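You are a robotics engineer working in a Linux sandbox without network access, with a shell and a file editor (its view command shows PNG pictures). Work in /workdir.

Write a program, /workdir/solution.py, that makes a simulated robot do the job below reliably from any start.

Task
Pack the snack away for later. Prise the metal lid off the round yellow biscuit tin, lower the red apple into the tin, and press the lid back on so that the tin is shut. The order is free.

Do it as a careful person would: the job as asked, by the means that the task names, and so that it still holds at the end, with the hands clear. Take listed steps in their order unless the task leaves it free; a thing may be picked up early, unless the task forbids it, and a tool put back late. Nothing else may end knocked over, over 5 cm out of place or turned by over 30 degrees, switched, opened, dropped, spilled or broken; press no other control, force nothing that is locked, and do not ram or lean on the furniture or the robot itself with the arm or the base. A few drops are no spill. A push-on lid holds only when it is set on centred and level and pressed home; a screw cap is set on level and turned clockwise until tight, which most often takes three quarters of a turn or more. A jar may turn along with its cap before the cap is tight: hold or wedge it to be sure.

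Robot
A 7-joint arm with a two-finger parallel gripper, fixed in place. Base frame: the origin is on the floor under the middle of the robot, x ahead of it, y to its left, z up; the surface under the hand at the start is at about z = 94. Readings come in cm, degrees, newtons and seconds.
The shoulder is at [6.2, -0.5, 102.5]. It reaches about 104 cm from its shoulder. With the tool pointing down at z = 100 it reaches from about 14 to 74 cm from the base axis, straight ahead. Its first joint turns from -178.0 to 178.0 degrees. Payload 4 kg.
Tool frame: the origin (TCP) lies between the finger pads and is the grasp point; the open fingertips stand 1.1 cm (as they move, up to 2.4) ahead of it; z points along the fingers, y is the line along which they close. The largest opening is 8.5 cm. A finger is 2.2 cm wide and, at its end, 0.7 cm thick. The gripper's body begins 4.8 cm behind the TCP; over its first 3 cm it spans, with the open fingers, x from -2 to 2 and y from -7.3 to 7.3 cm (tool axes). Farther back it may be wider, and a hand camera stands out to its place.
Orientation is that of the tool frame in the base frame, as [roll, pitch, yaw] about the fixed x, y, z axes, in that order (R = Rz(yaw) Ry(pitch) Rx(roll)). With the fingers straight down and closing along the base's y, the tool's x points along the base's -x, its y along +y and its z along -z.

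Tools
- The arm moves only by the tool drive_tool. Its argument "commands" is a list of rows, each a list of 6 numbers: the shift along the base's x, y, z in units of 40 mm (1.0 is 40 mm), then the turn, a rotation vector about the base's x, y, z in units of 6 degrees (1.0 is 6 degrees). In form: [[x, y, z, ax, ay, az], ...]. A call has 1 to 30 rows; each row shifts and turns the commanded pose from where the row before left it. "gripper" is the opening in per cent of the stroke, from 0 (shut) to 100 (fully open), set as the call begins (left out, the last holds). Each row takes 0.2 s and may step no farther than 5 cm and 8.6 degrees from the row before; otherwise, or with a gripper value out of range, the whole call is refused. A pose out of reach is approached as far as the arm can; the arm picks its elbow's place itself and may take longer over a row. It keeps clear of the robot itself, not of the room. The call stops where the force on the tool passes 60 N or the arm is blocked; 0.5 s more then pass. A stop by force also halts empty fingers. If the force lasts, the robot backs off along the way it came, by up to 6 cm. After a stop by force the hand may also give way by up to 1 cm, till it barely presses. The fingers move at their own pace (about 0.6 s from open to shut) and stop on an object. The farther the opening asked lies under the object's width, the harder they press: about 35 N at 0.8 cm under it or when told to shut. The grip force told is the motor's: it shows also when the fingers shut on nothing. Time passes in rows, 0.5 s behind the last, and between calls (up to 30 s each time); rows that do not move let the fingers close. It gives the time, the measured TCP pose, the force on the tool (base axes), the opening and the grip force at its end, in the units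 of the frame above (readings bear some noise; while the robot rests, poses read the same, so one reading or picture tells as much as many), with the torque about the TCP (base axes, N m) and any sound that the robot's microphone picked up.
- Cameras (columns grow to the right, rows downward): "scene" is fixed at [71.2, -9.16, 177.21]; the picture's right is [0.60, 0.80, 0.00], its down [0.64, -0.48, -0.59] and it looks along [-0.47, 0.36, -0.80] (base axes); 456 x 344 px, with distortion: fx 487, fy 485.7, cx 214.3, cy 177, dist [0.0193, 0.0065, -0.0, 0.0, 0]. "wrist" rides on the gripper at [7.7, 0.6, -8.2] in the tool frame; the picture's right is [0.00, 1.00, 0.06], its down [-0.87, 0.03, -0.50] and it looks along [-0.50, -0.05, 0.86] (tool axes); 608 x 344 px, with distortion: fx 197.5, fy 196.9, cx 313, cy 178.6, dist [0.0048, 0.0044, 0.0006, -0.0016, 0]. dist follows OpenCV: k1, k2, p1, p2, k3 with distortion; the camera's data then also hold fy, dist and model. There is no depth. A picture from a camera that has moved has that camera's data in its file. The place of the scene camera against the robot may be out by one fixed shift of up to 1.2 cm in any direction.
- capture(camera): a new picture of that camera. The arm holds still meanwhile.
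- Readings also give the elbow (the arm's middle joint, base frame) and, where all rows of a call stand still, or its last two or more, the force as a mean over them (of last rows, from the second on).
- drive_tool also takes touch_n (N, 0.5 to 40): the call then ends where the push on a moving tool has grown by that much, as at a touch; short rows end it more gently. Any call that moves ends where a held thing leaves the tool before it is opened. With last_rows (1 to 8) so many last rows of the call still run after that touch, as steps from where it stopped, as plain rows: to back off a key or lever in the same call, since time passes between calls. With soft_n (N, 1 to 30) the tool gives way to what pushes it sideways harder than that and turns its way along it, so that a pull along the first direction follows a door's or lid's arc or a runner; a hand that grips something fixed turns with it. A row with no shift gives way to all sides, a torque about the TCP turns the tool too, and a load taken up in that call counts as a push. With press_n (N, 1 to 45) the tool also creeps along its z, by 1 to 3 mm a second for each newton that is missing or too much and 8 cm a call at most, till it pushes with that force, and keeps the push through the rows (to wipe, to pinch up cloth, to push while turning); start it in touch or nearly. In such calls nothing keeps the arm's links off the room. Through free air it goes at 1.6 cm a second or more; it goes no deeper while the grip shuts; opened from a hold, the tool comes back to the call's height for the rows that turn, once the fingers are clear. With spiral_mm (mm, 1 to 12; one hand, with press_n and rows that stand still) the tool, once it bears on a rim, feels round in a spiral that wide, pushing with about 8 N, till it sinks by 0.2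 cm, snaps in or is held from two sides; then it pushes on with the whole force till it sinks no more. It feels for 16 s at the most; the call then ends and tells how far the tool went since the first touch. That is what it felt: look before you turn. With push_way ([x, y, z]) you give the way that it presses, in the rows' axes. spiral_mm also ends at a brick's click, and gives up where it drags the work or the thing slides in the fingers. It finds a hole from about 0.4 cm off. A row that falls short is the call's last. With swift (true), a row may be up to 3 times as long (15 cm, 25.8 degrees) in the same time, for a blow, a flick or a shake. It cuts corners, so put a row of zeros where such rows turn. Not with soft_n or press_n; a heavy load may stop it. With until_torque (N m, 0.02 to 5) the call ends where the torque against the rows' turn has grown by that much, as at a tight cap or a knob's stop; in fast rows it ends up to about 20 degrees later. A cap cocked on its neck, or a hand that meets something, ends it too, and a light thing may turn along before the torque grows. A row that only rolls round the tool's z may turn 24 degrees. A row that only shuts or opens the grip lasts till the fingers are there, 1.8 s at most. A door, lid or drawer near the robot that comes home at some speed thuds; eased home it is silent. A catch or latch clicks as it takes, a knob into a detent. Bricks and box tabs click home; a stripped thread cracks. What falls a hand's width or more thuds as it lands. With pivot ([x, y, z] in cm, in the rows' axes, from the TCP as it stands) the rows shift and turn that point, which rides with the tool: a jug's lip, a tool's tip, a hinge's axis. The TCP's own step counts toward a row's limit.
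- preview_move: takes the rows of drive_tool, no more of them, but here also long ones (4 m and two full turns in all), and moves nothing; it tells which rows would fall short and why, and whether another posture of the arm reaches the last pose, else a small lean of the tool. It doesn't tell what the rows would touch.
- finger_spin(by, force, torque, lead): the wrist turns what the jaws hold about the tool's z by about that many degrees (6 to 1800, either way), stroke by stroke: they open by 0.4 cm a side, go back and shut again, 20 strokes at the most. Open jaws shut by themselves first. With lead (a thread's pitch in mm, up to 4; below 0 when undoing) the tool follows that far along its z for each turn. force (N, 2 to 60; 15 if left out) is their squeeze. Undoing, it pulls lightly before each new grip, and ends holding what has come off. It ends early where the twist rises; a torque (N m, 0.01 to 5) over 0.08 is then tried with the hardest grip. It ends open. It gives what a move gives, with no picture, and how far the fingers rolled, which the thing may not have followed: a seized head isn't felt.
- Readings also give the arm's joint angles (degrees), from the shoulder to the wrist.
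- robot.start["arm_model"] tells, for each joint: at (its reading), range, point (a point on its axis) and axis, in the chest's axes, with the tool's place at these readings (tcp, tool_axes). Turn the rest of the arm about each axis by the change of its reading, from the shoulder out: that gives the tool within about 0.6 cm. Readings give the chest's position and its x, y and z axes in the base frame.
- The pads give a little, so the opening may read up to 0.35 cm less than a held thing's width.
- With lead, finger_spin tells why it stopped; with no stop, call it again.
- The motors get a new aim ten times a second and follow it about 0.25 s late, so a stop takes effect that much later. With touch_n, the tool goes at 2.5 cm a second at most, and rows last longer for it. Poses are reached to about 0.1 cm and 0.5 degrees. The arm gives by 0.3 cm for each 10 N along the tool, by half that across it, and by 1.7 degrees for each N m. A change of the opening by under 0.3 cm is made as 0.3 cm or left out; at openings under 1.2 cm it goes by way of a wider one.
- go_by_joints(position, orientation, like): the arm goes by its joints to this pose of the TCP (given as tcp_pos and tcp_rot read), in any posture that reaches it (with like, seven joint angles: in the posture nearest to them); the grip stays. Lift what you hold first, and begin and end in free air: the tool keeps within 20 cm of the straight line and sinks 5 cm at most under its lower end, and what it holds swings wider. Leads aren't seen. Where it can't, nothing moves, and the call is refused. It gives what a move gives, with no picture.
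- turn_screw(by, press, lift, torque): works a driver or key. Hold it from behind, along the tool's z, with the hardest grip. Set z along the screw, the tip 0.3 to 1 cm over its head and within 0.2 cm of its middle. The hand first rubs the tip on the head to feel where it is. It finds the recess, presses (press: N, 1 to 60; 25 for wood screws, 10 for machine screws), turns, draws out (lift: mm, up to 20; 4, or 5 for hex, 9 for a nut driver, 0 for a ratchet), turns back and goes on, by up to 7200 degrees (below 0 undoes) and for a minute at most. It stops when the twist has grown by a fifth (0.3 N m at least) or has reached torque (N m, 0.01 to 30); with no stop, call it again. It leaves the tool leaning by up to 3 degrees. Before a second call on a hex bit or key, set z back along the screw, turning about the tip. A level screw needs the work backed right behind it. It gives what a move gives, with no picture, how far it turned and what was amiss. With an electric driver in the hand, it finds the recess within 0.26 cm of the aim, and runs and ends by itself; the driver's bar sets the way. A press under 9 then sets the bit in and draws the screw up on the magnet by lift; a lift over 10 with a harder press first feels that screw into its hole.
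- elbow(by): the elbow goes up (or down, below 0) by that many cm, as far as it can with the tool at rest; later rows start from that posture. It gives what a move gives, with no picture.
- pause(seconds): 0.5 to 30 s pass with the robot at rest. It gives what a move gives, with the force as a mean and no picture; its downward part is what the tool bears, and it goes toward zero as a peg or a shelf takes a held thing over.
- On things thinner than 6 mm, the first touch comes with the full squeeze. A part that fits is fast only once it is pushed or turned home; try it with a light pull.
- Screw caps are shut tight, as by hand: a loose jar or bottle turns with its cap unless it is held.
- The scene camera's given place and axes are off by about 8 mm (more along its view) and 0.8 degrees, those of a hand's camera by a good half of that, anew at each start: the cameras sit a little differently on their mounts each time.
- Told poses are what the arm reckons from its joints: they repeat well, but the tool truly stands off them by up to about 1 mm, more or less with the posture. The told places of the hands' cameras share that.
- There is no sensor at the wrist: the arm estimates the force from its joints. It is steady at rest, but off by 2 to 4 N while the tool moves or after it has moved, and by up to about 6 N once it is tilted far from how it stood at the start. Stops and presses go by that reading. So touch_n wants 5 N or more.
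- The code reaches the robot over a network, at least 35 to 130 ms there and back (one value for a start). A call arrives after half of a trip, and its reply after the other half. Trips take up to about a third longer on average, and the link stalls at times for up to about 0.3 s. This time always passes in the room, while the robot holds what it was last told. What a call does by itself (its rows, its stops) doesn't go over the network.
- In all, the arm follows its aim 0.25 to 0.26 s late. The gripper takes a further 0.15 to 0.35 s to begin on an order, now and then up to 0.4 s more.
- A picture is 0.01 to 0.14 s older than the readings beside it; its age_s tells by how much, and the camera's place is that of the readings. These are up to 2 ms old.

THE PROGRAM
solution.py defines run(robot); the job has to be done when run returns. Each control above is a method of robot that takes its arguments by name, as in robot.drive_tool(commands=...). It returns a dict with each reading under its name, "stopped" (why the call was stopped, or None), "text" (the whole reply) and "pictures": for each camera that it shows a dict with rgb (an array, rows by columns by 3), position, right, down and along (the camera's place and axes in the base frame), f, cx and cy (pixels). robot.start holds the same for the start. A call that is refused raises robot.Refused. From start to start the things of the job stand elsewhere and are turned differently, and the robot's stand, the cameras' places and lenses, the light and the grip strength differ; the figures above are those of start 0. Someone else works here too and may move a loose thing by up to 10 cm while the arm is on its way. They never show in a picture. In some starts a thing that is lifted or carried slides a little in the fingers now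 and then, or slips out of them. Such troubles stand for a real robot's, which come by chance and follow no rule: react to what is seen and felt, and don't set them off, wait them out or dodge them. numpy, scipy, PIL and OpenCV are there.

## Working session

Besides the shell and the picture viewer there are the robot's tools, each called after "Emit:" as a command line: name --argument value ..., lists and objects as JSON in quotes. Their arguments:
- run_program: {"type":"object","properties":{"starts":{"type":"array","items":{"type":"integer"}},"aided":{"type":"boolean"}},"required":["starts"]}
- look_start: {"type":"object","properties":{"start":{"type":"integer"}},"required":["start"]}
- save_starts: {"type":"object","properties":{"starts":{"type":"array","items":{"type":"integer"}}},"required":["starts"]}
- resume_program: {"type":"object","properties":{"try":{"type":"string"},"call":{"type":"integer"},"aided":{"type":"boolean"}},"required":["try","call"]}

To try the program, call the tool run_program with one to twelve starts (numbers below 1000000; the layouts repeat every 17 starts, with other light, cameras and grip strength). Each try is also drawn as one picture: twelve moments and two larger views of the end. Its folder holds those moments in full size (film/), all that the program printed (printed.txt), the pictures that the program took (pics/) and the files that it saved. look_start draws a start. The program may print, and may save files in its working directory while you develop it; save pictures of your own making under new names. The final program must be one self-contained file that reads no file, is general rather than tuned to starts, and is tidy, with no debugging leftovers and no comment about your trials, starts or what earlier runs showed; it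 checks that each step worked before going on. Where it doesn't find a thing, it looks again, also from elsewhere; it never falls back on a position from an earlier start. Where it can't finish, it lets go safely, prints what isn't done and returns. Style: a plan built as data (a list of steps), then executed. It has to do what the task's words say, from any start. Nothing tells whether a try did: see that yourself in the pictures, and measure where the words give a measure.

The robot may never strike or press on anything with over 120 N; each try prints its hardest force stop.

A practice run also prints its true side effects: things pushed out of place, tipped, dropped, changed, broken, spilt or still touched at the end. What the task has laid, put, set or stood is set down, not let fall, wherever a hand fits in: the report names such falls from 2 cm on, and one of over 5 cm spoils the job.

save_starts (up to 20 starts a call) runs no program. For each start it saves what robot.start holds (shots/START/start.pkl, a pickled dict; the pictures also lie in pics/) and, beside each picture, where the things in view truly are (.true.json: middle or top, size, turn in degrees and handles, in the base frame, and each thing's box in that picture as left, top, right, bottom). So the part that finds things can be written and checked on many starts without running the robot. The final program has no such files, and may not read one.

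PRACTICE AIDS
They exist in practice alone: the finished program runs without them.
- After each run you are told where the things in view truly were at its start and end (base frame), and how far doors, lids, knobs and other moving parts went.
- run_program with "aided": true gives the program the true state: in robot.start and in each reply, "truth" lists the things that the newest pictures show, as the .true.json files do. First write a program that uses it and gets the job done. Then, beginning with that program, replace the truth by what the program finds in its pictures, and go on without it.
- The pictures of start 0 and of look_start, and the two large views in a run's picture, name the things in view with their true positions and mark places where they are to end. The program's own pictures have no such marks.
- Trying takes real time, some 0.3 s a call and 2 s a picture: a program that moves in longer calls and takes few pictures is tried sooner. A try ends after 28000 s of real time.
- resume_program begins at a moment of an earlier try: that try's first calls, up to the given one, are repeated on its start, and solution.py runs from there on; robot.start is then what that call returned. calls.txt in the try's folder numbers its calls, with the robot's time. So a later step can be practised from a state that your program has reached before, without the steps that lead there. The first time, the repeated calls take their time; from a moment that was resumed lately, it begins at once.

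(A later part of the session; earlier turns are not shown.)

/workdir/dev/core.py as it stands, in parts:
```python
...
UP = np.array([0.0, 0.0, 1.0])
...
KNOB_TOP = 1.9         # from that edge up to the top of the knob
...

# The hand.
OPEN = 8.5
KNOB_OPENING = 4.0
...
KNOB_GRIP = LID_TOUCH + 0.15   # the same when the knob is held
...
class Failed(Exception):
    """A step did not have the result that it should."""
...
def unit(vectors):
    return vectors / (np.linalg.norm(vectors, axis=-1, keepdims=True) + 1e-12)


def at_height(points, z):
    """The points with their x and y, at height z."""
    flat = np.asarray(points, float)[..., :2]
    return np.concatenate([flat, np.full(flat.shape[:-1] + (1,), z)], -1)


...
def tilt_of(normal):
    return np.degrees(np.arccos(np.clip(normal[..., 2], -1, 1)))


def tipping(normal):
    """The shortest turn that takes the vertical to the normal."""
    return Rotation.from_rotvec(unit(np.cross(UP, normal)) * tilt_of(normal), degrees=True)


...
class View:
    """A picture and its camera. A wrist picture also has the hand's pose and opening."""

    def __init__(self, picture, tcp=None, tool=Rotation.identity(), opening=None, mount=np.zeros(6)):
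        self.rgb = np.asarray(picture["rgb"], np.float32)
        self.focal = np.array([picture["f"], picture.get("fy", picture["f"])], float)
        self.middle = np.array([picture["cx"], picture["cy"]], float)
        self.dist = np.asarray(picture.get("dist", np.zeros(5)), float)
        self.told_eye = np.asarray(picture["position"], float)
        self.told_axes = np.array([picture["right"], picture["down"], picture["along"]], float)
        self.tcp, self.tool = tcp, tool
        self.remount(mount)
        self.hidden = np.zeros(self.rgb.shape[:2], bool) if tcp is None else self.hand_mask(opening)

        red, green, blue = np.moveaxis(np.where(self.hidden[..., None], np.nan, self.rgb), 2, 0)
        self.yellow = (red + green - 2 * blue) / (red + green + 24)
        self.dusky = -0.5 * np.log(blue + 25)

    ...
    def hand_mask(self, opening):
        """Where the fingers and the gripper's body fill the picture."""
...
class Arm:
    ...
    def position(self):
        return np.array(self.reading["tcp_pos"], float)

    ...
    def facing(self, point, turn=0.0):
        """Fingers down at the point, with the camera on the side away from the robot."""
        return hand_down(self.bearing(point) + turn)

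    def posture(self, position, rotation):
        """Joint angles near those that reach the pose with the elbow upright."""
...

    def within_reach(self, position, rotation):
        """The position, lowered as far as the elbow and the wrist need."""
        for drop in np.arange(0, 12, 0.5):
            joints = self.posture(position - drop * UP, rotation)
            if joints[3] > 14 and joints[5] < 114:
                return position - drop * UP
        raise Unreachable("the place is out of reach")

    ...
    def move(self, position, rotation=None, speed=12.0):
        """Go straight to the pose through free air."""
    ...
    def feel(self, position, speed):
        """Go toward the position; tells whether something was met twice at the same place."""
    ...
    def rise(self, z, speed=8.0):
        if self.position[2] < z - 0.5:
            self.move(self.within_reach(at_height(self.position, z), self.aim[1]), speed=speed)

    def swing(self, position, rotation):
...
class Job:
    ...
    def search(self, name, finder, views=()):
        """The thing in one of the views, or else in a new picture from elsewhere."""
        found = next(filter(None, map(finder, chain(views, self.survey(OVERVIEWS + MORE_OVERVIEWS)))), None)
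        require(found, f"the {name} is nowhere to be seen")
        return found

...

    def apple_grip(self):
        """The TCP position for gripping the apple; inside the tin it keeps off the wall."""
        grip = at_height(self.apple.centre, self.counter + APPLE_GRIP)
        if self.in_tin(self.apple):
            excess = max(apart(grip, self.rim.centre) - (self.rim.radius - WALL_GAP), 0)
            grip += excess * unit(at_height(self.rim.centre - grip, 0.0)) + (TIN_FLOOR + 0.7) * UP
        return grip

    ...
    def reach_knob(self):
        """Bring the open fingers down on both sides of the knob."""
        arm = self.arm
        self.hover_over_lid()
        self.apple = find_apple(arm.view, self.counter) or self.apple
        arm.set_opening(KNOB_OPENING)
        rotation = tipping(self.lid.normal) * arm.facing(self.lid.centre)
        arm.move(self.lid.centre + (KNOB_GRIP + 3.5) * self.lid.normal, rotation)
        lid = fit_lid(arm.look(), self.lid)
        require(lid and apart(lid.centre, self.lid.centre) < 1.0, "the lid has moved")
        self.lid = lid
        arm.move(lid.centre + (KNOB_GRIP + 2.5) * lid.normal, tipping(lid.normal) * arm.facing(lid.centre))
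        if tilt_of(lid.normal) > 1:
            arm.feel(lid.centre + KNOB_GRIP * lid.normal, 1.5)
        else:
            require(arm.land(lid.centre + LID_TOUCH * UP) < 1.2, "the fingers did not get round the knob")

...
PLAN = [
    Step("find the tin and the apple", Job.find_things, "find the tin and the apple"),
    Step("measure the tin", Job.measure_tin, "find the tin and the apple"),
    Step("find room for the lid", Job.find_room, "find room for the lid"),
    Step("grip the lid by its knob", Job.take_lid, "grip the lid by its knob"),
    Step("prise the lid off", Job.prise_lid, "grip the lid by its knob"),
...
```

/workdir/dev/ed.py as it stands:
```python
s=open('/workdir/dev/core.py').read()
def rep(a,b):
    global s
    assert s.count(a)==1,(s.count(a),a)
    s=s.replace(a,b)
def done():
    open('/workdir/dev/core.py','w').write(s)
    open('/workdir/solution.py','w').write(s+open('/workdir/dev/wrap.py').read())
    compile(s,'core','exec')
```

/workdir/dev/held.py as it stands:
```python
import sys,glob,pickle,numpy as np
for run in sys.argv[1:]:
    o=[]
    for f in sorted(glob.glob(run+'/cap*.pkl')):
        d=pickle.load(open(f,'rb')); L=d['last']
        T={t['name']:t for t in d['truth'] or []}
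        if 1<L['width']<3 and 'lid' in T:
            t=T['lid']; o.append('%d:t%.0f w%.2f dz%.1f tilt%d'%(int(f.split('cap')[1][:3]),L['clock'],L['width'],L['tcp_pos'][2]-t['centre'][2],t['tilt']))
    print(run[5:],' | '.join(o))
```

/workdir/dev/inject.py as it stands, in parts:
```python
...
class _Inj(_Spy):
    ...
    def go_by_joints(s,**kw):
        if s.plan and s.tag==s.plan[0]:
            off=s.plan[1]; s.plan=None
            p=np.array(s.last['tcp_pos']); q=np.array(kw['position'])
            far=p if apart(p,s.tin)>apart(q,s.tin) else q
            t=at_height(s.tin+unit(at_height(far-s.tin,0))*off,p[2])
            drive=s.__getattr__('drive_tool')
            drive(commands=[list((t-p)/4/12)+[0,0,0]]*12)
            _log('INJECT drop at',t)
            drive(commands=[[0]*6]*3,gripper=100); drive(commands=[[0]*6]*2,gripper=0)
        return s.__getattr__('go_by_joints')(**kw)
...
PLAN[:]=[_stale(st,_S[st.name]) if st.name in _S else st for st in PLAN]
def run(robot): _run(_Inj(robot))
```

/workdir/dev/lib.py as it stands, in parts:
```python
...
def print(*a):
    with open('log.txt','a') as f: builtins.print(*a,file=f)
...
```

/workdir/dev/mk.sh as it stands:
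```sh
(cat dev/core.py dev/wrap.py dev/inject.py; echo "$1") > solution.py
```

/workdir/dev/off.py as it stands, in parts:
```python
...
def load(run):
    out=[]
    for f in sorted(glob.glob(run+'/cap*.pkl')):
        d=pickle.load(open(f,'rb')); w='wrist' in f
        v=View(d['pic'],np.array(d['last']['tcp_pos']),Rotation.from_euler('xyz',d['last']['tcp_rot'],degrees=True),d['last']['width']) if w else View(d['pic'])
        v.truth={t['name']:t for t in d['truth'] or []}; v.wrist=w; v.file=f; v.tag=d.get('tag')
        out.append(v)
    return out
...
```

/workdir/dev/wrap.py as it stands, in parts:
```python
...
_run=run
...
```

Emit:
run_program --starts '[1009,2001,2002,2003,2004,2005,2006,2007,2008,2009,2010,2011]' --aided true

```text
start 1009: the program ran to its end; ended at 187 s after 118 calls; force stops 0; side effects: none; picture: runs/017_start1009/film.png
truly, at the start (base frame, cm): biscuit tin middle [56.4, 13.2, 98.9], turned -36.0 degrees; apple middle [17.2, 24.1, 97.9], turned -163.0 degrees; milk jug middle [26.4, 55.8, 99.6], turned 179.0 degrees; teaspoon middle [39.1, 42.5, 95.3], turned 3.0 degrees; sugar bowl lid middle [46.6, 51.4, 102.2], turned -67.0 degrees; sugar bowl middle [46.6, 51.4, 97.9], turned -67.0 degrees
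truly, at the end (base frame, cm): biscuit tin middle [56.5, 13.2, 98.9], turned -36.0 degrees; lid middle [56.5, 13.2, 103.4], turned -37.0 degrees; near cable flap middle [81.6, 33.6, 94.4], turned to -0.0 degrees (shut 0.0, open 100.0); teaspoon middle [39.1, 42.5, 95.3], turned 3.0 degrees; sugar bowl lid middle [46.6, 51.4, 102.2], turned -67.0 degrees
truly, parts that move: near cable flap turns from 0 (shut) to 100 (open) degrees: -0 at the start, -0 to -0 on the way, -0 at the end; far cable flap turns from 0 (shut) to 100 (open) degrees: -0 at the start, -0 to -0 on the way, -0 at the end
The apple is in the tin and the lid is pressed home.

start 2001: the program ran to its end; ended at 181 s after 116 calls; force stops 0; side effects: none; picture: runs/017_start2001/film.png
truly, at the start (base frame, cm): biscuit tin middle [48.8, 10.3, 98.8], turned -37.0 degrees; apple middle [32.6, 31.1, 97.8], turned -42.0 degrees; milk jug middle [20.7, 64.7, 99.5], turned 114.0 degrees; sugar bowl lid middle [41.8, 58.6, 102.1], turned -43.0 degrees; teaspoon middle [44.6, 45.1, 95.3], turned 55.0 degrees; lid middle [48.8, 10.3, 103.3], turned -37.0 degrees; sugar bowl middle [41.8, 58.6, 97.8], turned -43.0 degrees
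truly, at the end (base frame, cm): biscuit tin middle [48.9, 10.3, 98.8], turned -37.0 degrees; lid middle [48.9, 10.3, 103.3], turned -37.0 degrees; near cable flap middle [77.2, 30.2, 94.3], turned to -0.0 degrees (shut 0.0, open 100.0); teaspoon middle [44.6, 45.1, 95.3], turned 55.0 degrees
truly, parts that move: near cable flap turns from 0 (shut) to 100 (open) degrees: -0 at the start, -0 to -0 on the way, -0 at the end; far cable flap turns from 0 (shut) to 100 (open) degrees: -0 at the start, -0 to -0 on the way, -0 at the end
The apple is in the tin and the lid is pressed home.

start 2002: the program ran to its end; ended at 178 s after 115 calls; force stops 0; side effects: none; picture: runs/017_start2002/film.png
truly, at the start (base frame, cm): biscuit tin middle [46.8, 22.9, 97.3], turned -56.0 degrees; apple middle [15.8, 34.6, 96.4], turned 66.0 degrees; teaspoon middle [27.4, 49.2, 93.8], turned 45.0 degrees; lid middle [46.8, 22.9, 101.9], turned -56.0 degrees; sugar bowl lid middle [30.5, 64.4, 100.7], turned -45.0 degrees; milk jug middle [5.8, 66.0, 98.1], turned 139.0 degrees; sugar bowl middle [30.5, 64.4, 96.3], turned -45.0 degrees
truly, at the end (base frame, cm): biscuit tin middle [46.9, 22.9, 97.3], turned -56.0 degrees; lid middle [46.9, 22.9, 101.9], turned -56.0 degrees; teaspoon middle [27.4, 49.2, 93.8], turned 45.0 degrees; near cable flap middle [69.7, 47.7, 92.8], turned to -0.0 degrees (shut 0.0, open 100.0)
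truly, parts that move: near cable flap turns from 0 (shut) to 100 (open) degrees: -0 at the start, -0 to -0 on the way, -0 at the end; far cable flap turns from 0 (shut) to 100 (open) degrees: -0 at the start, -0 to -0 on the way, -0 at the end
The apple is in the tin and the lid is pressed home.

start 2003: the program ran to its end; ended at 187 s after 116 calls; force stops 0; side effects: none; picture: runs/017_start2003/film.png
truly, at the start (base frame, cm): biscuit tin middle [52.2, 10.5, 99.0], turned -46.0 degrees; apple middle [25.1, 23.9, 98.1], turned -167.0 degrees; lid middle [52.2, 10.5, 103.6], turned -46.0 degrees
truly, at the end (base frame, cm): biscuit tin middle [52.3, 10.3, 99.0], turned -46.0 degrees; lid middle [52.3, 10.3, 103.6], turned -47.0 degrees; teaspoon middle [46.2, 37.9, 95.5], turned 53.0 degrees; near cable flap middle [79.4, 27.9, 94.5], turned to -0.0 degrees (shut 0.0, open 100.0)
truly, parts that move: near cable flap turns from 0 (shut) to 100 (open) degrees: -0 at the start, -0 to -0 on the way, -0 at the end; far cable flap turns from 0 (shut) to 100 (open) degrees: -0 at the start, -0 to -0 on the way, -0 at the end
The apple is in the tin and the lid is pressed home.

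start 2004: the program ran to its end; ended at 182 s after 115 calls; force stops 0; side effects: none; picture: runs/017_start2004/film.png
truly, at the start (base frame, cm): biscuit tin middle [51.0, 16.7, 98.1], turned -25.0 degrees; apple middle [11.6, 26.3, 97.2], turned -150.0 degrees; teaspoon middle [35.8, 40.6, 94.6], turned 14.0 degrees; lid middle [51.0, 16.7, 102.7], turned -25.0 degrees; sugar bowl lid middle [32.9, 56.2, 101.5], turned -86.0 degrees; sugar bowl middle [32.9, 56.2, 97.1], turned -86.0 degrees; blue mug middle [41.6, 67.7, 98.6], turned 87.0 degrees; milk jug middle [18.5, 66.4, 98.9], turned -145.0 degrees
truly, at the end (base frame, cm): biscuit tin middle [51.1, 16.8, 98.1], turned -25.0 degrees; lid middle [51.1, 16.8, 102.7], turned -25.0 degrees; teaspoon middle [35.8, 40.6, 94.6], turned 14.0 degrees; near cable flap middle [74.1, 40.4, 93.6], turned to -0.0 degrees (shut 0.0, open 100.0)
truly, parts that move: near cable flap turns from 0 (shut) to 100 (open) degrees: -0 at the start, -0 to -0 on the way, -0 at the end; far cable flap turns from 0 (shut) to 100 (open) degrees: -0 at the start, -0 to -0 on the way, -0 at the end
The apple is in the tin and the lid is pressed home.

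start 2005: the program ran to its end; ended at 184 s after 116 calls; force stops 0; side effects: none; picture: runs/017_start2005/film.png
truly, at the start (base frame, cm): biscuit tin middle [45.0, 16.4, 98.5], turned -43.0 degrees; apple middle [42.1, 39.7, 97.5], turned 5.0 degrees; lid middle [45.0, 16.4, 103.0], turned -43.0 degrees; teaspoon middle [28.3, 42.3, 94.9], turned 86.0 degrees; sugar bowl lid middle [28.2, 59.7, 101.8], turned -3.0 degrees; sugar bowl middle [28.2, 59.7, 97.5], turned -3.0 degrees
truly, at the end (base frame, cm): biscuit tin middle [45.0, 16.3, 98.5], turned -43.0 degrees; lid middle [45.0, 16.3, 103.0], turned -44.0 degrees; teaspoon middle [28.3, 42.3, 94.9], turned 86.0 degrees; near cable flap middle [69.5, 40.8, 94.0], turned to -0.0 degrees (shut 0.0, open 100.0)
truly, parts that move: near cable flap turns from 0 (shut) to 100 (open) degrees: -0 at the start, -0 to -0 on the way, -0 at the end
The apple is in the tin and the lid is pressed home.

start 2006: the program ran to its end; ended at 178 s after 116 calls; force stops 0; side effects: none; picture: runs/017_start2006/film.png
truly, at the start (base frame, cm): biscuit tin middle [46.9, 24.5, 98.3], turned -28.0 degrees; apple middle [23.0, 25.0, 97.3], turned 33.0 degrees; lid middle [46.9, 24.5, 102.8], turned -28.0 degrees; teaspoon middle [36.1, 47.2, 94.8], turned 79.0 degrees
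truly, at the end (base frame, cm): biscuit tin middle [46.9, 24.4, 98.3], turned -28.0 degrees; lid middle [46.9, 24.4, 102.8], turned -28.0 degrees; teaspoon middle [36.1, 47.2, 94.8], turned 79.0 degrees; near cable flap middle [71.2, 46.6, 93.8], turned to -0.0 degrees (shut 0.0, open 100.0)
truly, parts that move: near cable flap turns from 0 (shut) to 100 (open) degrees: -0 at the start, -0 to -0 on the way, -0 at the end; far cable flap turns from 0 (shut) to 100 (open) degrees: -0 at the start, -0 to -0 on the way, -0 at the end
The apple is in the tin and the lid is pressed home.

start 2007: the program ran to its end; ended at 188 s after 116 calls; force stops 0; side effects: none; picture: runs/017_start2007/film.png
truly, at the start (base frame, cm): biscuit tin middle [51.8, 16.2, 98.9], turned -48.0 degrees; apple middle [13.6, 40.9, 98.0], turned 178.0 degrees; lid middle [51.8, 16.2, 103.5], turned -48.0 degrees; teaspoon middle [43.3, 45.4, 95.4], turned 47.0 degrees; milk jug middle [25.7, 66.0, 99.7], turned 148.0 degrees; sugar bowl lid middle [39.2, 64.2, 102.3], turned -91.0 degrees
truly, at the end (base frame, cm): biscuit tin middle [51.8, 16.1, 98.9], turned -48.0 degrees; lid middle [51.8, 16.1, 103.5], turned -48.0 degrees; teaspoon middle [43.3, 45.4, 95.4], turned 47.0 degrees; near cable flap middle [78.0, 38.7, 94.4], turned to -0.0 degrees (shut 0.0, open 100.0)
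truly, parts that move: near cable flap turns from 0 (shut) to 100 (open) degrees: -0 at the start, -0 to -0 on the way, -0 at the end
The apple is in the tin and the lid is pressed home.

start 2008: the program ran to its end; ended at 181 s after 118 calls; force stops 0; side effects: none; picture: runs/017_start2008/film.png
truly, at the start (base frame, cm): biscuit tin middle [47.5, 10.2, 98.0], turned -57.0 degrees; apple middle [23.0, 19.8, 97.1], turned 32.0 degrees; sugar bowl lid middle [33.4, 49.8, 101.4], turned -86.0 degrees; sugar bowl middle [33.4, 49.8, 97.0], turned -86.0 degrees; milk jug middle [17.1, 62.0, 98.8], turned 117.0 degrees; teaspoon middle [44.0, 38.3, 94.5], turned 89.0 degrees; lid middle [47.5, 10.2, 102.6], turned -57.0 degrees; blue mug middle [44.2, 59.3, 98.5], turned 131.0 degrees
truly, at the end (base frame, cm): biscuit tin middle [47.6, 10.3, 98.0], turned -56.0 degrees; lid middle [47.6, 10.3, 102.7], turned -57.0 degrees; teaspoon middle [44.0, 38.3, 94.5], turned 89.0 degrees; near cable flap middle [75.3, 30.2, 93.5], turned to -0.0 degrees (shut 0.0, open 100.0)
truly, parts that move: near cable flap turns from 0 (shut) to 100 (open) degrees: -0 at the start, -0 to -0 on the way, -0 at the end; far cable flap turns from 0 (shut) to 100 (open) degrees: -0 at the start, -0 to -0 on the way, -0 at the end
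The apple is in the tin and the lid is pressed home.

start 2009: the program ran to its end; ended at 181 s after 115 calls; force stops 0; side effects: none; picture: runs/017_start2009/film.png
truly, at the start (base frame, cm): biscuit tin middle [49.2, 13.7, 98.4], turned -61.0 degrees; apple middle [23.9, 38.5, 97.5], turned 36.0 degrees; lid middle [49.2, 13.7, 103.0], turned -61.0 degrees; teaspoon middle [40.5, 47.7, 94.9], turned 17.0 degrees
truly, at the end (base frame, cm): biscuit tin middle [49.3, 13.7, 98.4], turned -61.0 degrees; lid middle [49.3, 13.7, 103.0], turned -61.0 degrees; teaspoon middle [40.5, 47.7, 94.9], turned 17.0 degrees; near cable flap middle [74.7, 37.4, 93.9], turned to -0.0 degrees (shut 0.0, open 100.0)
truly, parts that move: near cable flap turns from 0 (shut) to 100 (open) degrees: -0 at the start, -0 to -0 on the way, -0 at the end; far cable flap turns from 0 (shut) to 100 (open) degrees: -0 at the start, -0 to -0 on the way, -0 at the end
The apple is in the tin and the lid is pressed home.

start 2010: the program ran to its end; ended at 192 s after 115 calls; force stops 0; side effects: none; picture: runs/017_start2010/film.png
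truly, at the start (base frame, cm): biscuit tin middle [48.2, 18.9, 99.1], turned -40.0 degrees; apple middle [39.6, 42.7, 98.2], turned 7.0 degrees; lid middle [48.2, 18.9, 103.7], turned -40.0 degrees
truly, at the end (base frame, cm): biscuit tin middle [48.3, 19.0, 99.1], turned -40.0 degrees; lid middle [48.3, 19.0, 103.7], turned -41.0 degrees; teaspoon middle [29.3, 47.2, 95.6], turned 26.0 degrees; near cable flap middle [71.9, 44.4, 94.6], turned to -0.0 degrees (shut 0.0, open 100.0)
truly, parts that move: near cable flap turns from 0 (shut) to 100 (open) degrees: -0 at the start, -0 to -0 on the way, -0 at the end; far cable flap turns from 0 (shut) to 100 (open) degrees: -0 at the start, -0 to -0 on the way, -0 at the end
The apple is in the tin and the lid is pressed home.

start 2011: the program ran to its end; ended at 180 s after 115 calls; force stops 0; side effects: none; picture: runs/017_start2011/film.png
truly, at the start (base frame, cm): biscuit tin middle [49.6, 15.4, 99.0], turned -52.0 degrees; apple middle [26.6, 38.8, 98.0], turned 114.0 degrees; lid middle [49.6, 15.4, 103.5], turned -52.0 degrees
truly, at the end (base frame, cm): biscuit tin middle [49.6, 15.5, 99.0], turned -52.0 degrees; lid middle [49.6, 15.5, 103.5], turned -52.0 degrees; teaspoon middle [36.2, 47.1, 95.5], turned 12.0 degrees; near cable flap middle [74.5, 37.9, 94.5], turned to -0.0 degrees (shut 0.0, open 100.0)
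truly, parts that move: near cable flap turns from 0 (shut) to 100 (open) degrees: -0 at the start, -0 to -0 on the way, -0 at the end; far cable flap turns from 0 (shut) to 100 (open) degrees: -0 at the start, -0 to -0 on the way, -0 at the end
The apple is in the tin and the lid is pressed home.
```

```bash
cd /workdir && cat > dev/stats.py <<'E'
import sys,re,numpy as np
num=lambda s:[float(x) for x in re.findall(r'-?\d+\.?\d*(?:e-?\d+)?',s)]
for run in sys.argv[1:]:
    L=open(run+'/log.txt').read().splitlines(); step=''; heard=[]; lands=[]; A=set(); j3=0; ref=0
    for l in L:
        if l.startswith('STEP'): step=l[5:]
        if 'HEARD' in l: heard.append(l.split('HEARD')[1].split()[0]+'@'+step.split()[0]+('P' if 'press_n' in l else ''))
        if '-> land' in l: lands.append(round(num(l)[0],2))
        if 'REFUSED' in l or 'out of reach' in l: ref+=1
        if 'calibrate' in l: cal=num(l)
        if 'touch_n' in l and step.startswith('measure'): z=num(l)[4]-2.6
        if '-> find_lid' in l: last=num(l)
        if ' j3 ' in l: j3=max(j3,abs(float(l.split(' j3 ')[1].split()[0])))
        if 'CAP' in l and step.split()[0] in('find','measure','prise') or 'CAP' in l and step=='pick up the apple':
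            m=re.search(r"'apple', (\[.*?\])",l)
            if m: A.add(m[1])
    print(run[9:],heard,lands,'r%.2f'%cal[6],'mount%.1f'%np.abs(cal[7:]).max(),'endz%.2f'%(last[2]-z),'nz',last[5],'j3',round(j3),'ref',ref,A if len(A)>1 else '')
E
python3 dev/stats.py runs/017_*; python3 dev/held.py runs/017_* | sed -e 's/[0-9]*:t[0-9]* w[0-9.]* //g'
```

```text
start1009 ['pop@prise', 'snap@set'] [-0.07, -0.03, 0.02, -0.03, 0.04, 0.01] r9.89 mount0.4 endz-0.01 nz 1.0 j3 3 ref 0 
start2001 ['pop@prise', 'snap@set'] [0.0, -0.04, 0.08, -0.09, -0.01, -0.01] r9.88 mount0.8 endz0.05 nz 1.0 j3 4 ref 0 
start2002 ['pop@grip', 'snap@set'] [0.01, 0.04, 0.1, 0.0, 0.02, 0.0] r9.95 mount0.3 endz0.03 nz 1.0 j3 6 ref 0 
start2003 ['pop@prise', 'snap@set'] [-0.16, -0.05, -0.03, -0.01, 0.0, 0.0] r9.88 mount0.8 endz0.02 nz 1.0 j3 10 ref 0 
start2004 ['pop@grip', 'snap@set'] [-0.31, 0.02, 0.34, -0.01, -0.0, 0.01] r9.96 mount0.7 endz-0.06 nz 1.0 j3 7 ref 0 
start2005 ['pop@prise', 'snap@set'] [0.08, -0.05, 0.1, -0.05, -0.05, -0.03] r9.93 mount0.4 endz0.02 nz 1.0 j3 3 ref 0 
start2006 ['pop@prise', 'snap@set'] [-0.08, -0.07, 0.08, -0.02, -0.03, 0.02] r9.92 mount0.6 endz0.02 nz 1.0 j3 4 ref 0 
start2007 ['pop@prise', 'snap@set'] [-0.13, -0.06, 0.03, -0.04, 0.02, -0.03] r9.88 mount0.6 endz0.05 nz 1.0 j3 4 ref 0 
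start2008 ['pop@prise', 'snap@press'] [-0.09, -0.05, 0.04, 0.03, 0.09, 0.17] r9.90 mount0.4 endz0.13 nz 1.0 j3 4 ref 0 
start2009 ['pop@grip', 'snap@set'] [-0.2, -0.03, 0.06, 0.01, -0.04, 0.01] r9.88 mount0.7 endz0.05 nz 1.0 j3 5 ref 0 
start2010 ['pop@grip', 'snap@set'] [-0.07, -0.04, -0.02, -0.02, 0.03, 0.03] r9.88 mount0.7 endz0.01 nz 1.0 j3 6 ref 0 
start2011 ['pop@grip', 'snap@set'] [0.09, 0.01, 0.11, -0.01, 0.02, 0.03] r9.94 mount0.4 endz0.04 nz 1.0 j3 3 ref 0 
017_start1009 dz2.6 tilt0 | dz2.7 tilt3 | dz2.5 tilt0 | dz2.6 tilt0 | dz2.8 tilt3
017_start2001 dz2.6 tilt0 | dz2.6 tilt0 | dz2.6 tilt0 | dz2.6 tilt0 | dz2.6 tilt0
017_start2002 dz2.6 tilt0 | dz2.5 tilt0 | dz2.6 tilt0 | dz2.5 tilt0 | dz2.5 tilt0
017_start2003 dz2.6 tilt0 | dz2.6 tilt1 | dz2.6 tilt0 | dz2.6 tilt0 | dz2.6 tilt0
017_start2004 dz2.5 tilt0 | dz2.8 tilt4 | dz2.7 tilt3 | dz2.8 tilt2 | dz2.7 tilt1
017_start2005 dz2.5 tilt0 | dz2.5 tilt0 | dz2.6 tilt0 | dz2.6 tilt0 | dz2.6 tilt0
017_start2006 dz2.5 tilt0 | dz2.5 tilt0 | dz2.5 tilt0 | dz2.6 tilt0 | dz2.6 tilt0
017_start2007 dz2.6 tilt0 | dz2.5 tilt0 | dz2.9 tilt6 | dz2.9 tilt6 | dz3.0 tilt4
017_start2008 dz2.5 tilt0 | dz2.5 tilt0 | dz2.6 tilt0 | dz2.6 tilt0 | dz2.5 tilt0 | dz2.5 tilt0
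017_start2009 dz2.5 tilt0 | dz2.6 tilt0 | dz2.6 tilt1 | dz2.5 tilt0 | dz2.5 tilt0
017_start2010 dz2.5 tilt0 | dz2.5 tilt0 | dz2.6 tilt0 | dz2.6 tilt0 | dz2.5 tilt0
017_start2011 dz2.5 tilt0 | dz2.5 tilt0 | dz2.5 tilt0 | dz2.6 tilt0 | dz2.5 tilt0
```

```bash
cd /workdir && python3 - <<'E'
import sys; sys.path.insert(0,'/workdir/dev')
import ed
from ed import *
rep('''    """A picture and its camera. A wrist picture also has the hand's pose and opening."""

    def __init__(self, picture, tcp=None, tool=Rotation.identity(), opening=None, mount=np.zeros(6)):''',
'''    """A picture from the wrist camera, with the hand's pose and opening when it was taken."""

    def __init__(self, picture, tcp, tool, opening, mount):''')
rep("np.zeros(self.rgb.shape[:2], bool) if tcp is None else self.hand_mask(opening)","self.hand_mask(opening)")
rep('''    def within_reach(self, position, rotation):
        """The position, lowered as far as the elbow and the wrist need."""
        for drop in np.arange(0, 12, 0.5):
            joints = self.posture(position - drop * UP, rotation)
            if joints[3] > 14 and joints[5] < 114:
                return position - drop * UP
''','''    def reaches(self, position, rotation):
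        joints = self.posture(position, rotation)
        return joints[3] > LEAST_ELBOW_BEND and joints[5] < MOST_WRIST_BEND

    def within_reach(self, position, rotation):
        """The position, lowered as far as the elbow and the wrist need."""
        for drop in np.arange(0, 12, 0.5):
            if self.reaches(position - drop * UP, rotation):
                return position - drop * UP
''')
rep('''# The hand.
''','''# The arm and the hand.
LEAST_ELBOW_BEND, MOST_WRIST_BEND = 14, 114
''')
rep('''        if self.position[2] < z - 0.5:
            self.move(self.within_reach(at_height(self.position, z), self.aim[1]), speed=speed)
''','''        """Go straight up to z, and bring the hand upright on the way."""
        if self.position[2] < z - 0.5:
            upright = tipping(self.aim[1].apply(-UP)).inv() * self.aim[1]
            top = self.within_reach(at_height(self.position, z), upright)
            self.move(np.maximum(top, self.position), upright, speed)
''')
rep('''        rotation = tipping(self.lid.normal) * arm.facing(self.lid.centre)
        arm.move(self.lid.centre + (KNOB_GRIP + 3.5) * self.lid.normal, rotation)
''','''        arm.move(*self.knob_pose(3.5))
''')
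rep('''        arm.move(lid.centre + (KNOB_GRIP + 2.5) * lid.normal, tipping(lid.normal) * arm.facing(lid.centre))
        if tilt_of(lid.normal) > 1:
            arm.feel(lid.centre + KNOB_GRIP * lid.normal, 1.5)
''','''        arm.move(*self.knob_pose(2.5))
        if tilt_of(lid.normal) > 1:
            arm.feel(self.knob_pose(0)[0], 1.5)
''')
rep('''    def apple_grip(self):''','''    def knob_pose(self, gap):
        """The pose this far short of the grip on the knob, as square to the lid as the wrist allows."""
        knob = self.lid.centre + KNOB_TOP * self.lid.normal
        for share in (1, 0.75, 0.5, 0.25, 0):
            back = unit(UP + share * (self.lid.normal - UP))
            rotation = tipping(back) * self.arm.facing(knob)
            if self.arm.reaches(knob + 5 * back, rotation):
                break
        return knob + (KNOB_GRIP - KNOB_TOP + gap) * back, rotation

    def apple_grip(self):''')
done()
w=open('dev/inject.py').read()
w=w.replace("            t=at_height(s.tin+unit(at_height(far-s.tin,0))*off,p[2])\n","            t=at_height(s.tin+(unit(at_height(far-s.tin,0))*off if np.isscalar(off) else np.r_[off,0]),p[2])\n")
w=w.replace("def run(robot): _run(_Inj(robot))","""def _failing(st):
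    def g(job):
        p=job.arm.robot.plan
        if p and p[0]=='fail' and p[1]==st.name:
            globals()['TRIES_PER_STEP']=1; raise Failed('injected')
        st.action(job)
    return st._replace(action=g)
PLAN[:]=[_failing(st) for st in PLAN]
def run(robot): _run(_Inj(robot))""")
open('dev/inject.py','w').write(w)
o=open('dev/off.py').read().replace("d['last']['width'])","d['last']['width'],np.zeros(6))"); open('dev/off.py','w').write(o)
E
sh dev/mk.sh "P,A,B='set the lid down','lower the apple into the tin','bring the lid to the tin'
INJECT={2:(P,(12,3)),11:(B,(10,9)),7:(B,(0,0.2)),9:(P,(-11,0)),12:('fail','set the lid on the tin'),13:('fail',A)}"
```

```text
(no output)
```

Emit:
run_program --starts '[2,11,7,9,12,13]' --aided true

```text
start 2: the program ran to its end; ended at 217 s after 143 calls; force stops 0; side effects: none; picture: runs/018_start2/film.png
truly, at the start (base frame, cm): biscuit tin middle [47.5, 10.2, 98.0], turned -57.0 degrees; apple middle [23.0, 19.8, 97.1], turned 32.0 degrees; lid middle [47.5, 10.2, 102.6], turned -57.0 degrees
truly, at the end (base frame, cm): biscuit tin middle [47.6, 10.1, 98.0], turned -57.0 degrees; lid middle [47.6, 10.1, 102.7], turned -56.0 degrees; teaspoon middle [44.0, 38.3, 94.5], turned 89.0 degrees; near cable flap middle [75.3, 30.2, 93.5], turned to -0.0 degrees (shut 0.0, open 100.0)
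truly, parts that move: near cable flap turns from 0 (shut) to 100 (open) degrees: -0 at the start, -0 to -0 on the way, -0 at the end; far cable flap turns from 0 (shut) to 100 (open) degrees: -0 at the start, -0 to -0 on the way, -0 at the end
Could not set the lid down: the lid slipped out of the fingers.
The apple is in the tin and the lid is pressed home.

start 11: the program ran to its end; ended at 238 s after 153 calls; force stops 0; side effects: none; picture: runs/018_start11/film.png
truly, at the start (base frame, cm): biscuit tin middle [43.3, 20.3, 97.9], turned -51.0 degrees; apple middle [39.3, 47.6, 97.0], turned 56.0 degrees; lid middle [43.3, 20.3, 102.5], turned -51.0 degrees; bamboo trivet middle [70.8, -17.7, 94.1], turned -2.0 degrees
truly, at the end (base frame, cm): biscuit tin middle [43.3, 20.3, 97.9], turned -51.0 degrees; lid middle [43.3, 20.3, 102.5], turned -83.0 degrees; teaspoon middle [29.0, 44.8, 94.4], turned 79.0 degrees; near cable flap middle [66.6, 44.0, 93.4], turned to -0.0 degrees (shut 0.0, open 100.0)
truly, parts that move: near cable flap turns from 0 (shut) to 100 (open) degrees: -0 at the start, -0 to -0 on the way, -0 at the end; far cable flap turns from 0 (shut) to 100 (open) degrees: -0 at the start, -0 to -0 on the way, -0 at the end
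Could not bring the lid to the tin: the lid slipped out of the fingers.
Could not bring the lid to the tin: the lid slipped out of the fingers.
The apple is in the tin and the lid is pressed home.

start 7: the program ran to its end; ended at 222 s after 136 calls; force stops 0; side effects: none; picture: runs/018_start7/film.png
truly, at the start (base frame, cm): biscuit tin middle [49.8, 9.3, 99.0], turned -29.0 degrees; apple middle [30.1, 31.6, 98.1], turned -164.0 degrees; lid middle [49.8, 9.3, 103.6], turned -29.0 degrees
truly, at the end (base frame, cm): biscuit tin middle [49.9, 9.3, 99.0], turned -29.0 degrees; lid middle [49.9, 9.3, 103.6], turned -53.0 degrees; teaspoon middle [39.4, 37.6, 95.5], turned -28.0 degrees; near cable flap middle [77.5, 30.1, 94.5], turned to -0.0 degrees (shut 0.0, open 100.0)
truly, parts that move: near cable flap turns from 0 (shut) to 100 (open) degrees: -0 at the start, -0 to -0 on the way, -0 at the end; far cable flap turns from 0 (shut) to 100 (open) degrees: -0 at the start, -0 to -0 on the way, -0 at the end
Could not bring the lid to the tin: the lid slipped out of the fingers.
The apple is in the tin and the lid is pressed home.

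start 9: the program ran to its end; ended at 213 s after 140 calls; force stops 0; side effects: none; picture: runs/018_start9/film.png
truly, at the start (base frame, cm): biscuit tin middle [52.3, 8.6, 98.3], turned -38.0 degrees; apple middle [25.1, 34.2, 97.4], turned -129.0 degrees; lid middle [52.3, 8.6, 102.9], turned -38.0 degrees
truly, at the end (base frame, cm): biscuit tin middle [52.3, 8.6, 98.3], turned -38.0 degrees; lid middle [52.3, 8.6, 102.9], turned -46.0 degrees; teaspoon middle [48.0, 40.8, 94.8], turned -12.0 degrees; near cable flap middle [79.5, 29.4, 93.8], turned to -0.0 degrees (shut 0.0, open 100.0)
truly, parts that move: near cable flap turns from 0 (shut) to 100 (open) degrees: -0 at the start, -0 to -0 on the way, -0 at the end
Could not set the lid down: the lid slipped out of the fingers.
The apple is in the tin and the lid is pressed home.

start 12: the program ran to its end; ended at 166 s after 97 calls; force stops 0; side effects: none; picture: runs/018_start12/film.png
truly, at the start (base frame, cm): biscuit tin middle [48.8, 10.3, 98.8], turned -37.0 degrees; apple middle [32.6, 31.1, 97.8], turned -42.0 degrees; lid middle [48.8, 10.3, 103.3], turned -37.0 degrees; teaspoon middle [44.6, 45.1, 95.3], turned 55.0 degrees; sugar bowl lid middle [41.8, 58.6, 102.1], turned -43.0 degrees; sugar bowl middle [41.8, 58.6, 97.8], turned -43.0 degrees; milk jug middle [20.7, 64.7, 99.5], turned 114.0 degrees; blue mug middle [52.7, 59.5, 99.3], turned 116.0 degrees; flask cup middle [48.5, 73.9, 116.8], turned -27.0 degrees
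truly, at the end (base frame, cm): biscuit tin middle [48.8, 10.3, 98.8], turned -37.0 degrees; apple middle [48.8, 10.3, 98.2], turned -63.0 degrees; lid middle [54.1, -12.5, 96.2], turned -65.0 degrees; bamboo trivet middle [70.3, -28.0, 94.9], turned -29.0 degrees
truly, parts that move: near cable flap turns from 0 (shut) to 100 (open) degrees: -0 at the start, -0 to -0 on the way, -0 at the end; far cable flap turns from 0 (shut) to 100 (open) degrees: -0 at the start, -0 to -0 on the way, -0 at the end
Could not set the lid on the tin: injected.
Not done: set the lid on the tin; press the lid home; see that the tin is shut.

start 13: the program ran to its end; ended at 130 s after 70 calls; force stops 0; side effects: none; picture: runs/018_start13/film.png
truly, at the start (base frame, cm): biscuit tin middle [46.8, 22.9, 97.3], turned -56.0 degrees; apple middle [15.8, 34.6, 96.4], turned 66.0 degrees; lid middle [46.8, 22.9, 101.9], turned -56.0 degrees
truly, at the end (base frame, cm): biscuit tin middle [46.8, 22.9, 97.3], turned -56.0 degrees; apple middle [15.8, 34.6, 96.4], turned 66.0 degrees; teaspoon middle [27.4, 49.2, 93.8], turned 45.0 degrees; milk jug middle [5.8, 66.0, 98.1], turned 139.0 degrees; sugar bowl lid middle [30.5, 64.4, 100.7], turned -45.0 degrees; sugar bowl middle [30.5, 64.4, 96.3], turned -45.0 degrees
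truly, parts that move: near cable flap turns from 0 (shut) to 100 (open) degrees: -0 at the start, -0 to -0 on the way, -0 at the end
Could not lower the apple into the tin: injected.
Not done: lower the apple into the tin; see that the apple is in the tin; pick up the lid; bring the lid to the tin; set the lid on the tin; press the lid home; see that the tin is shut.
```

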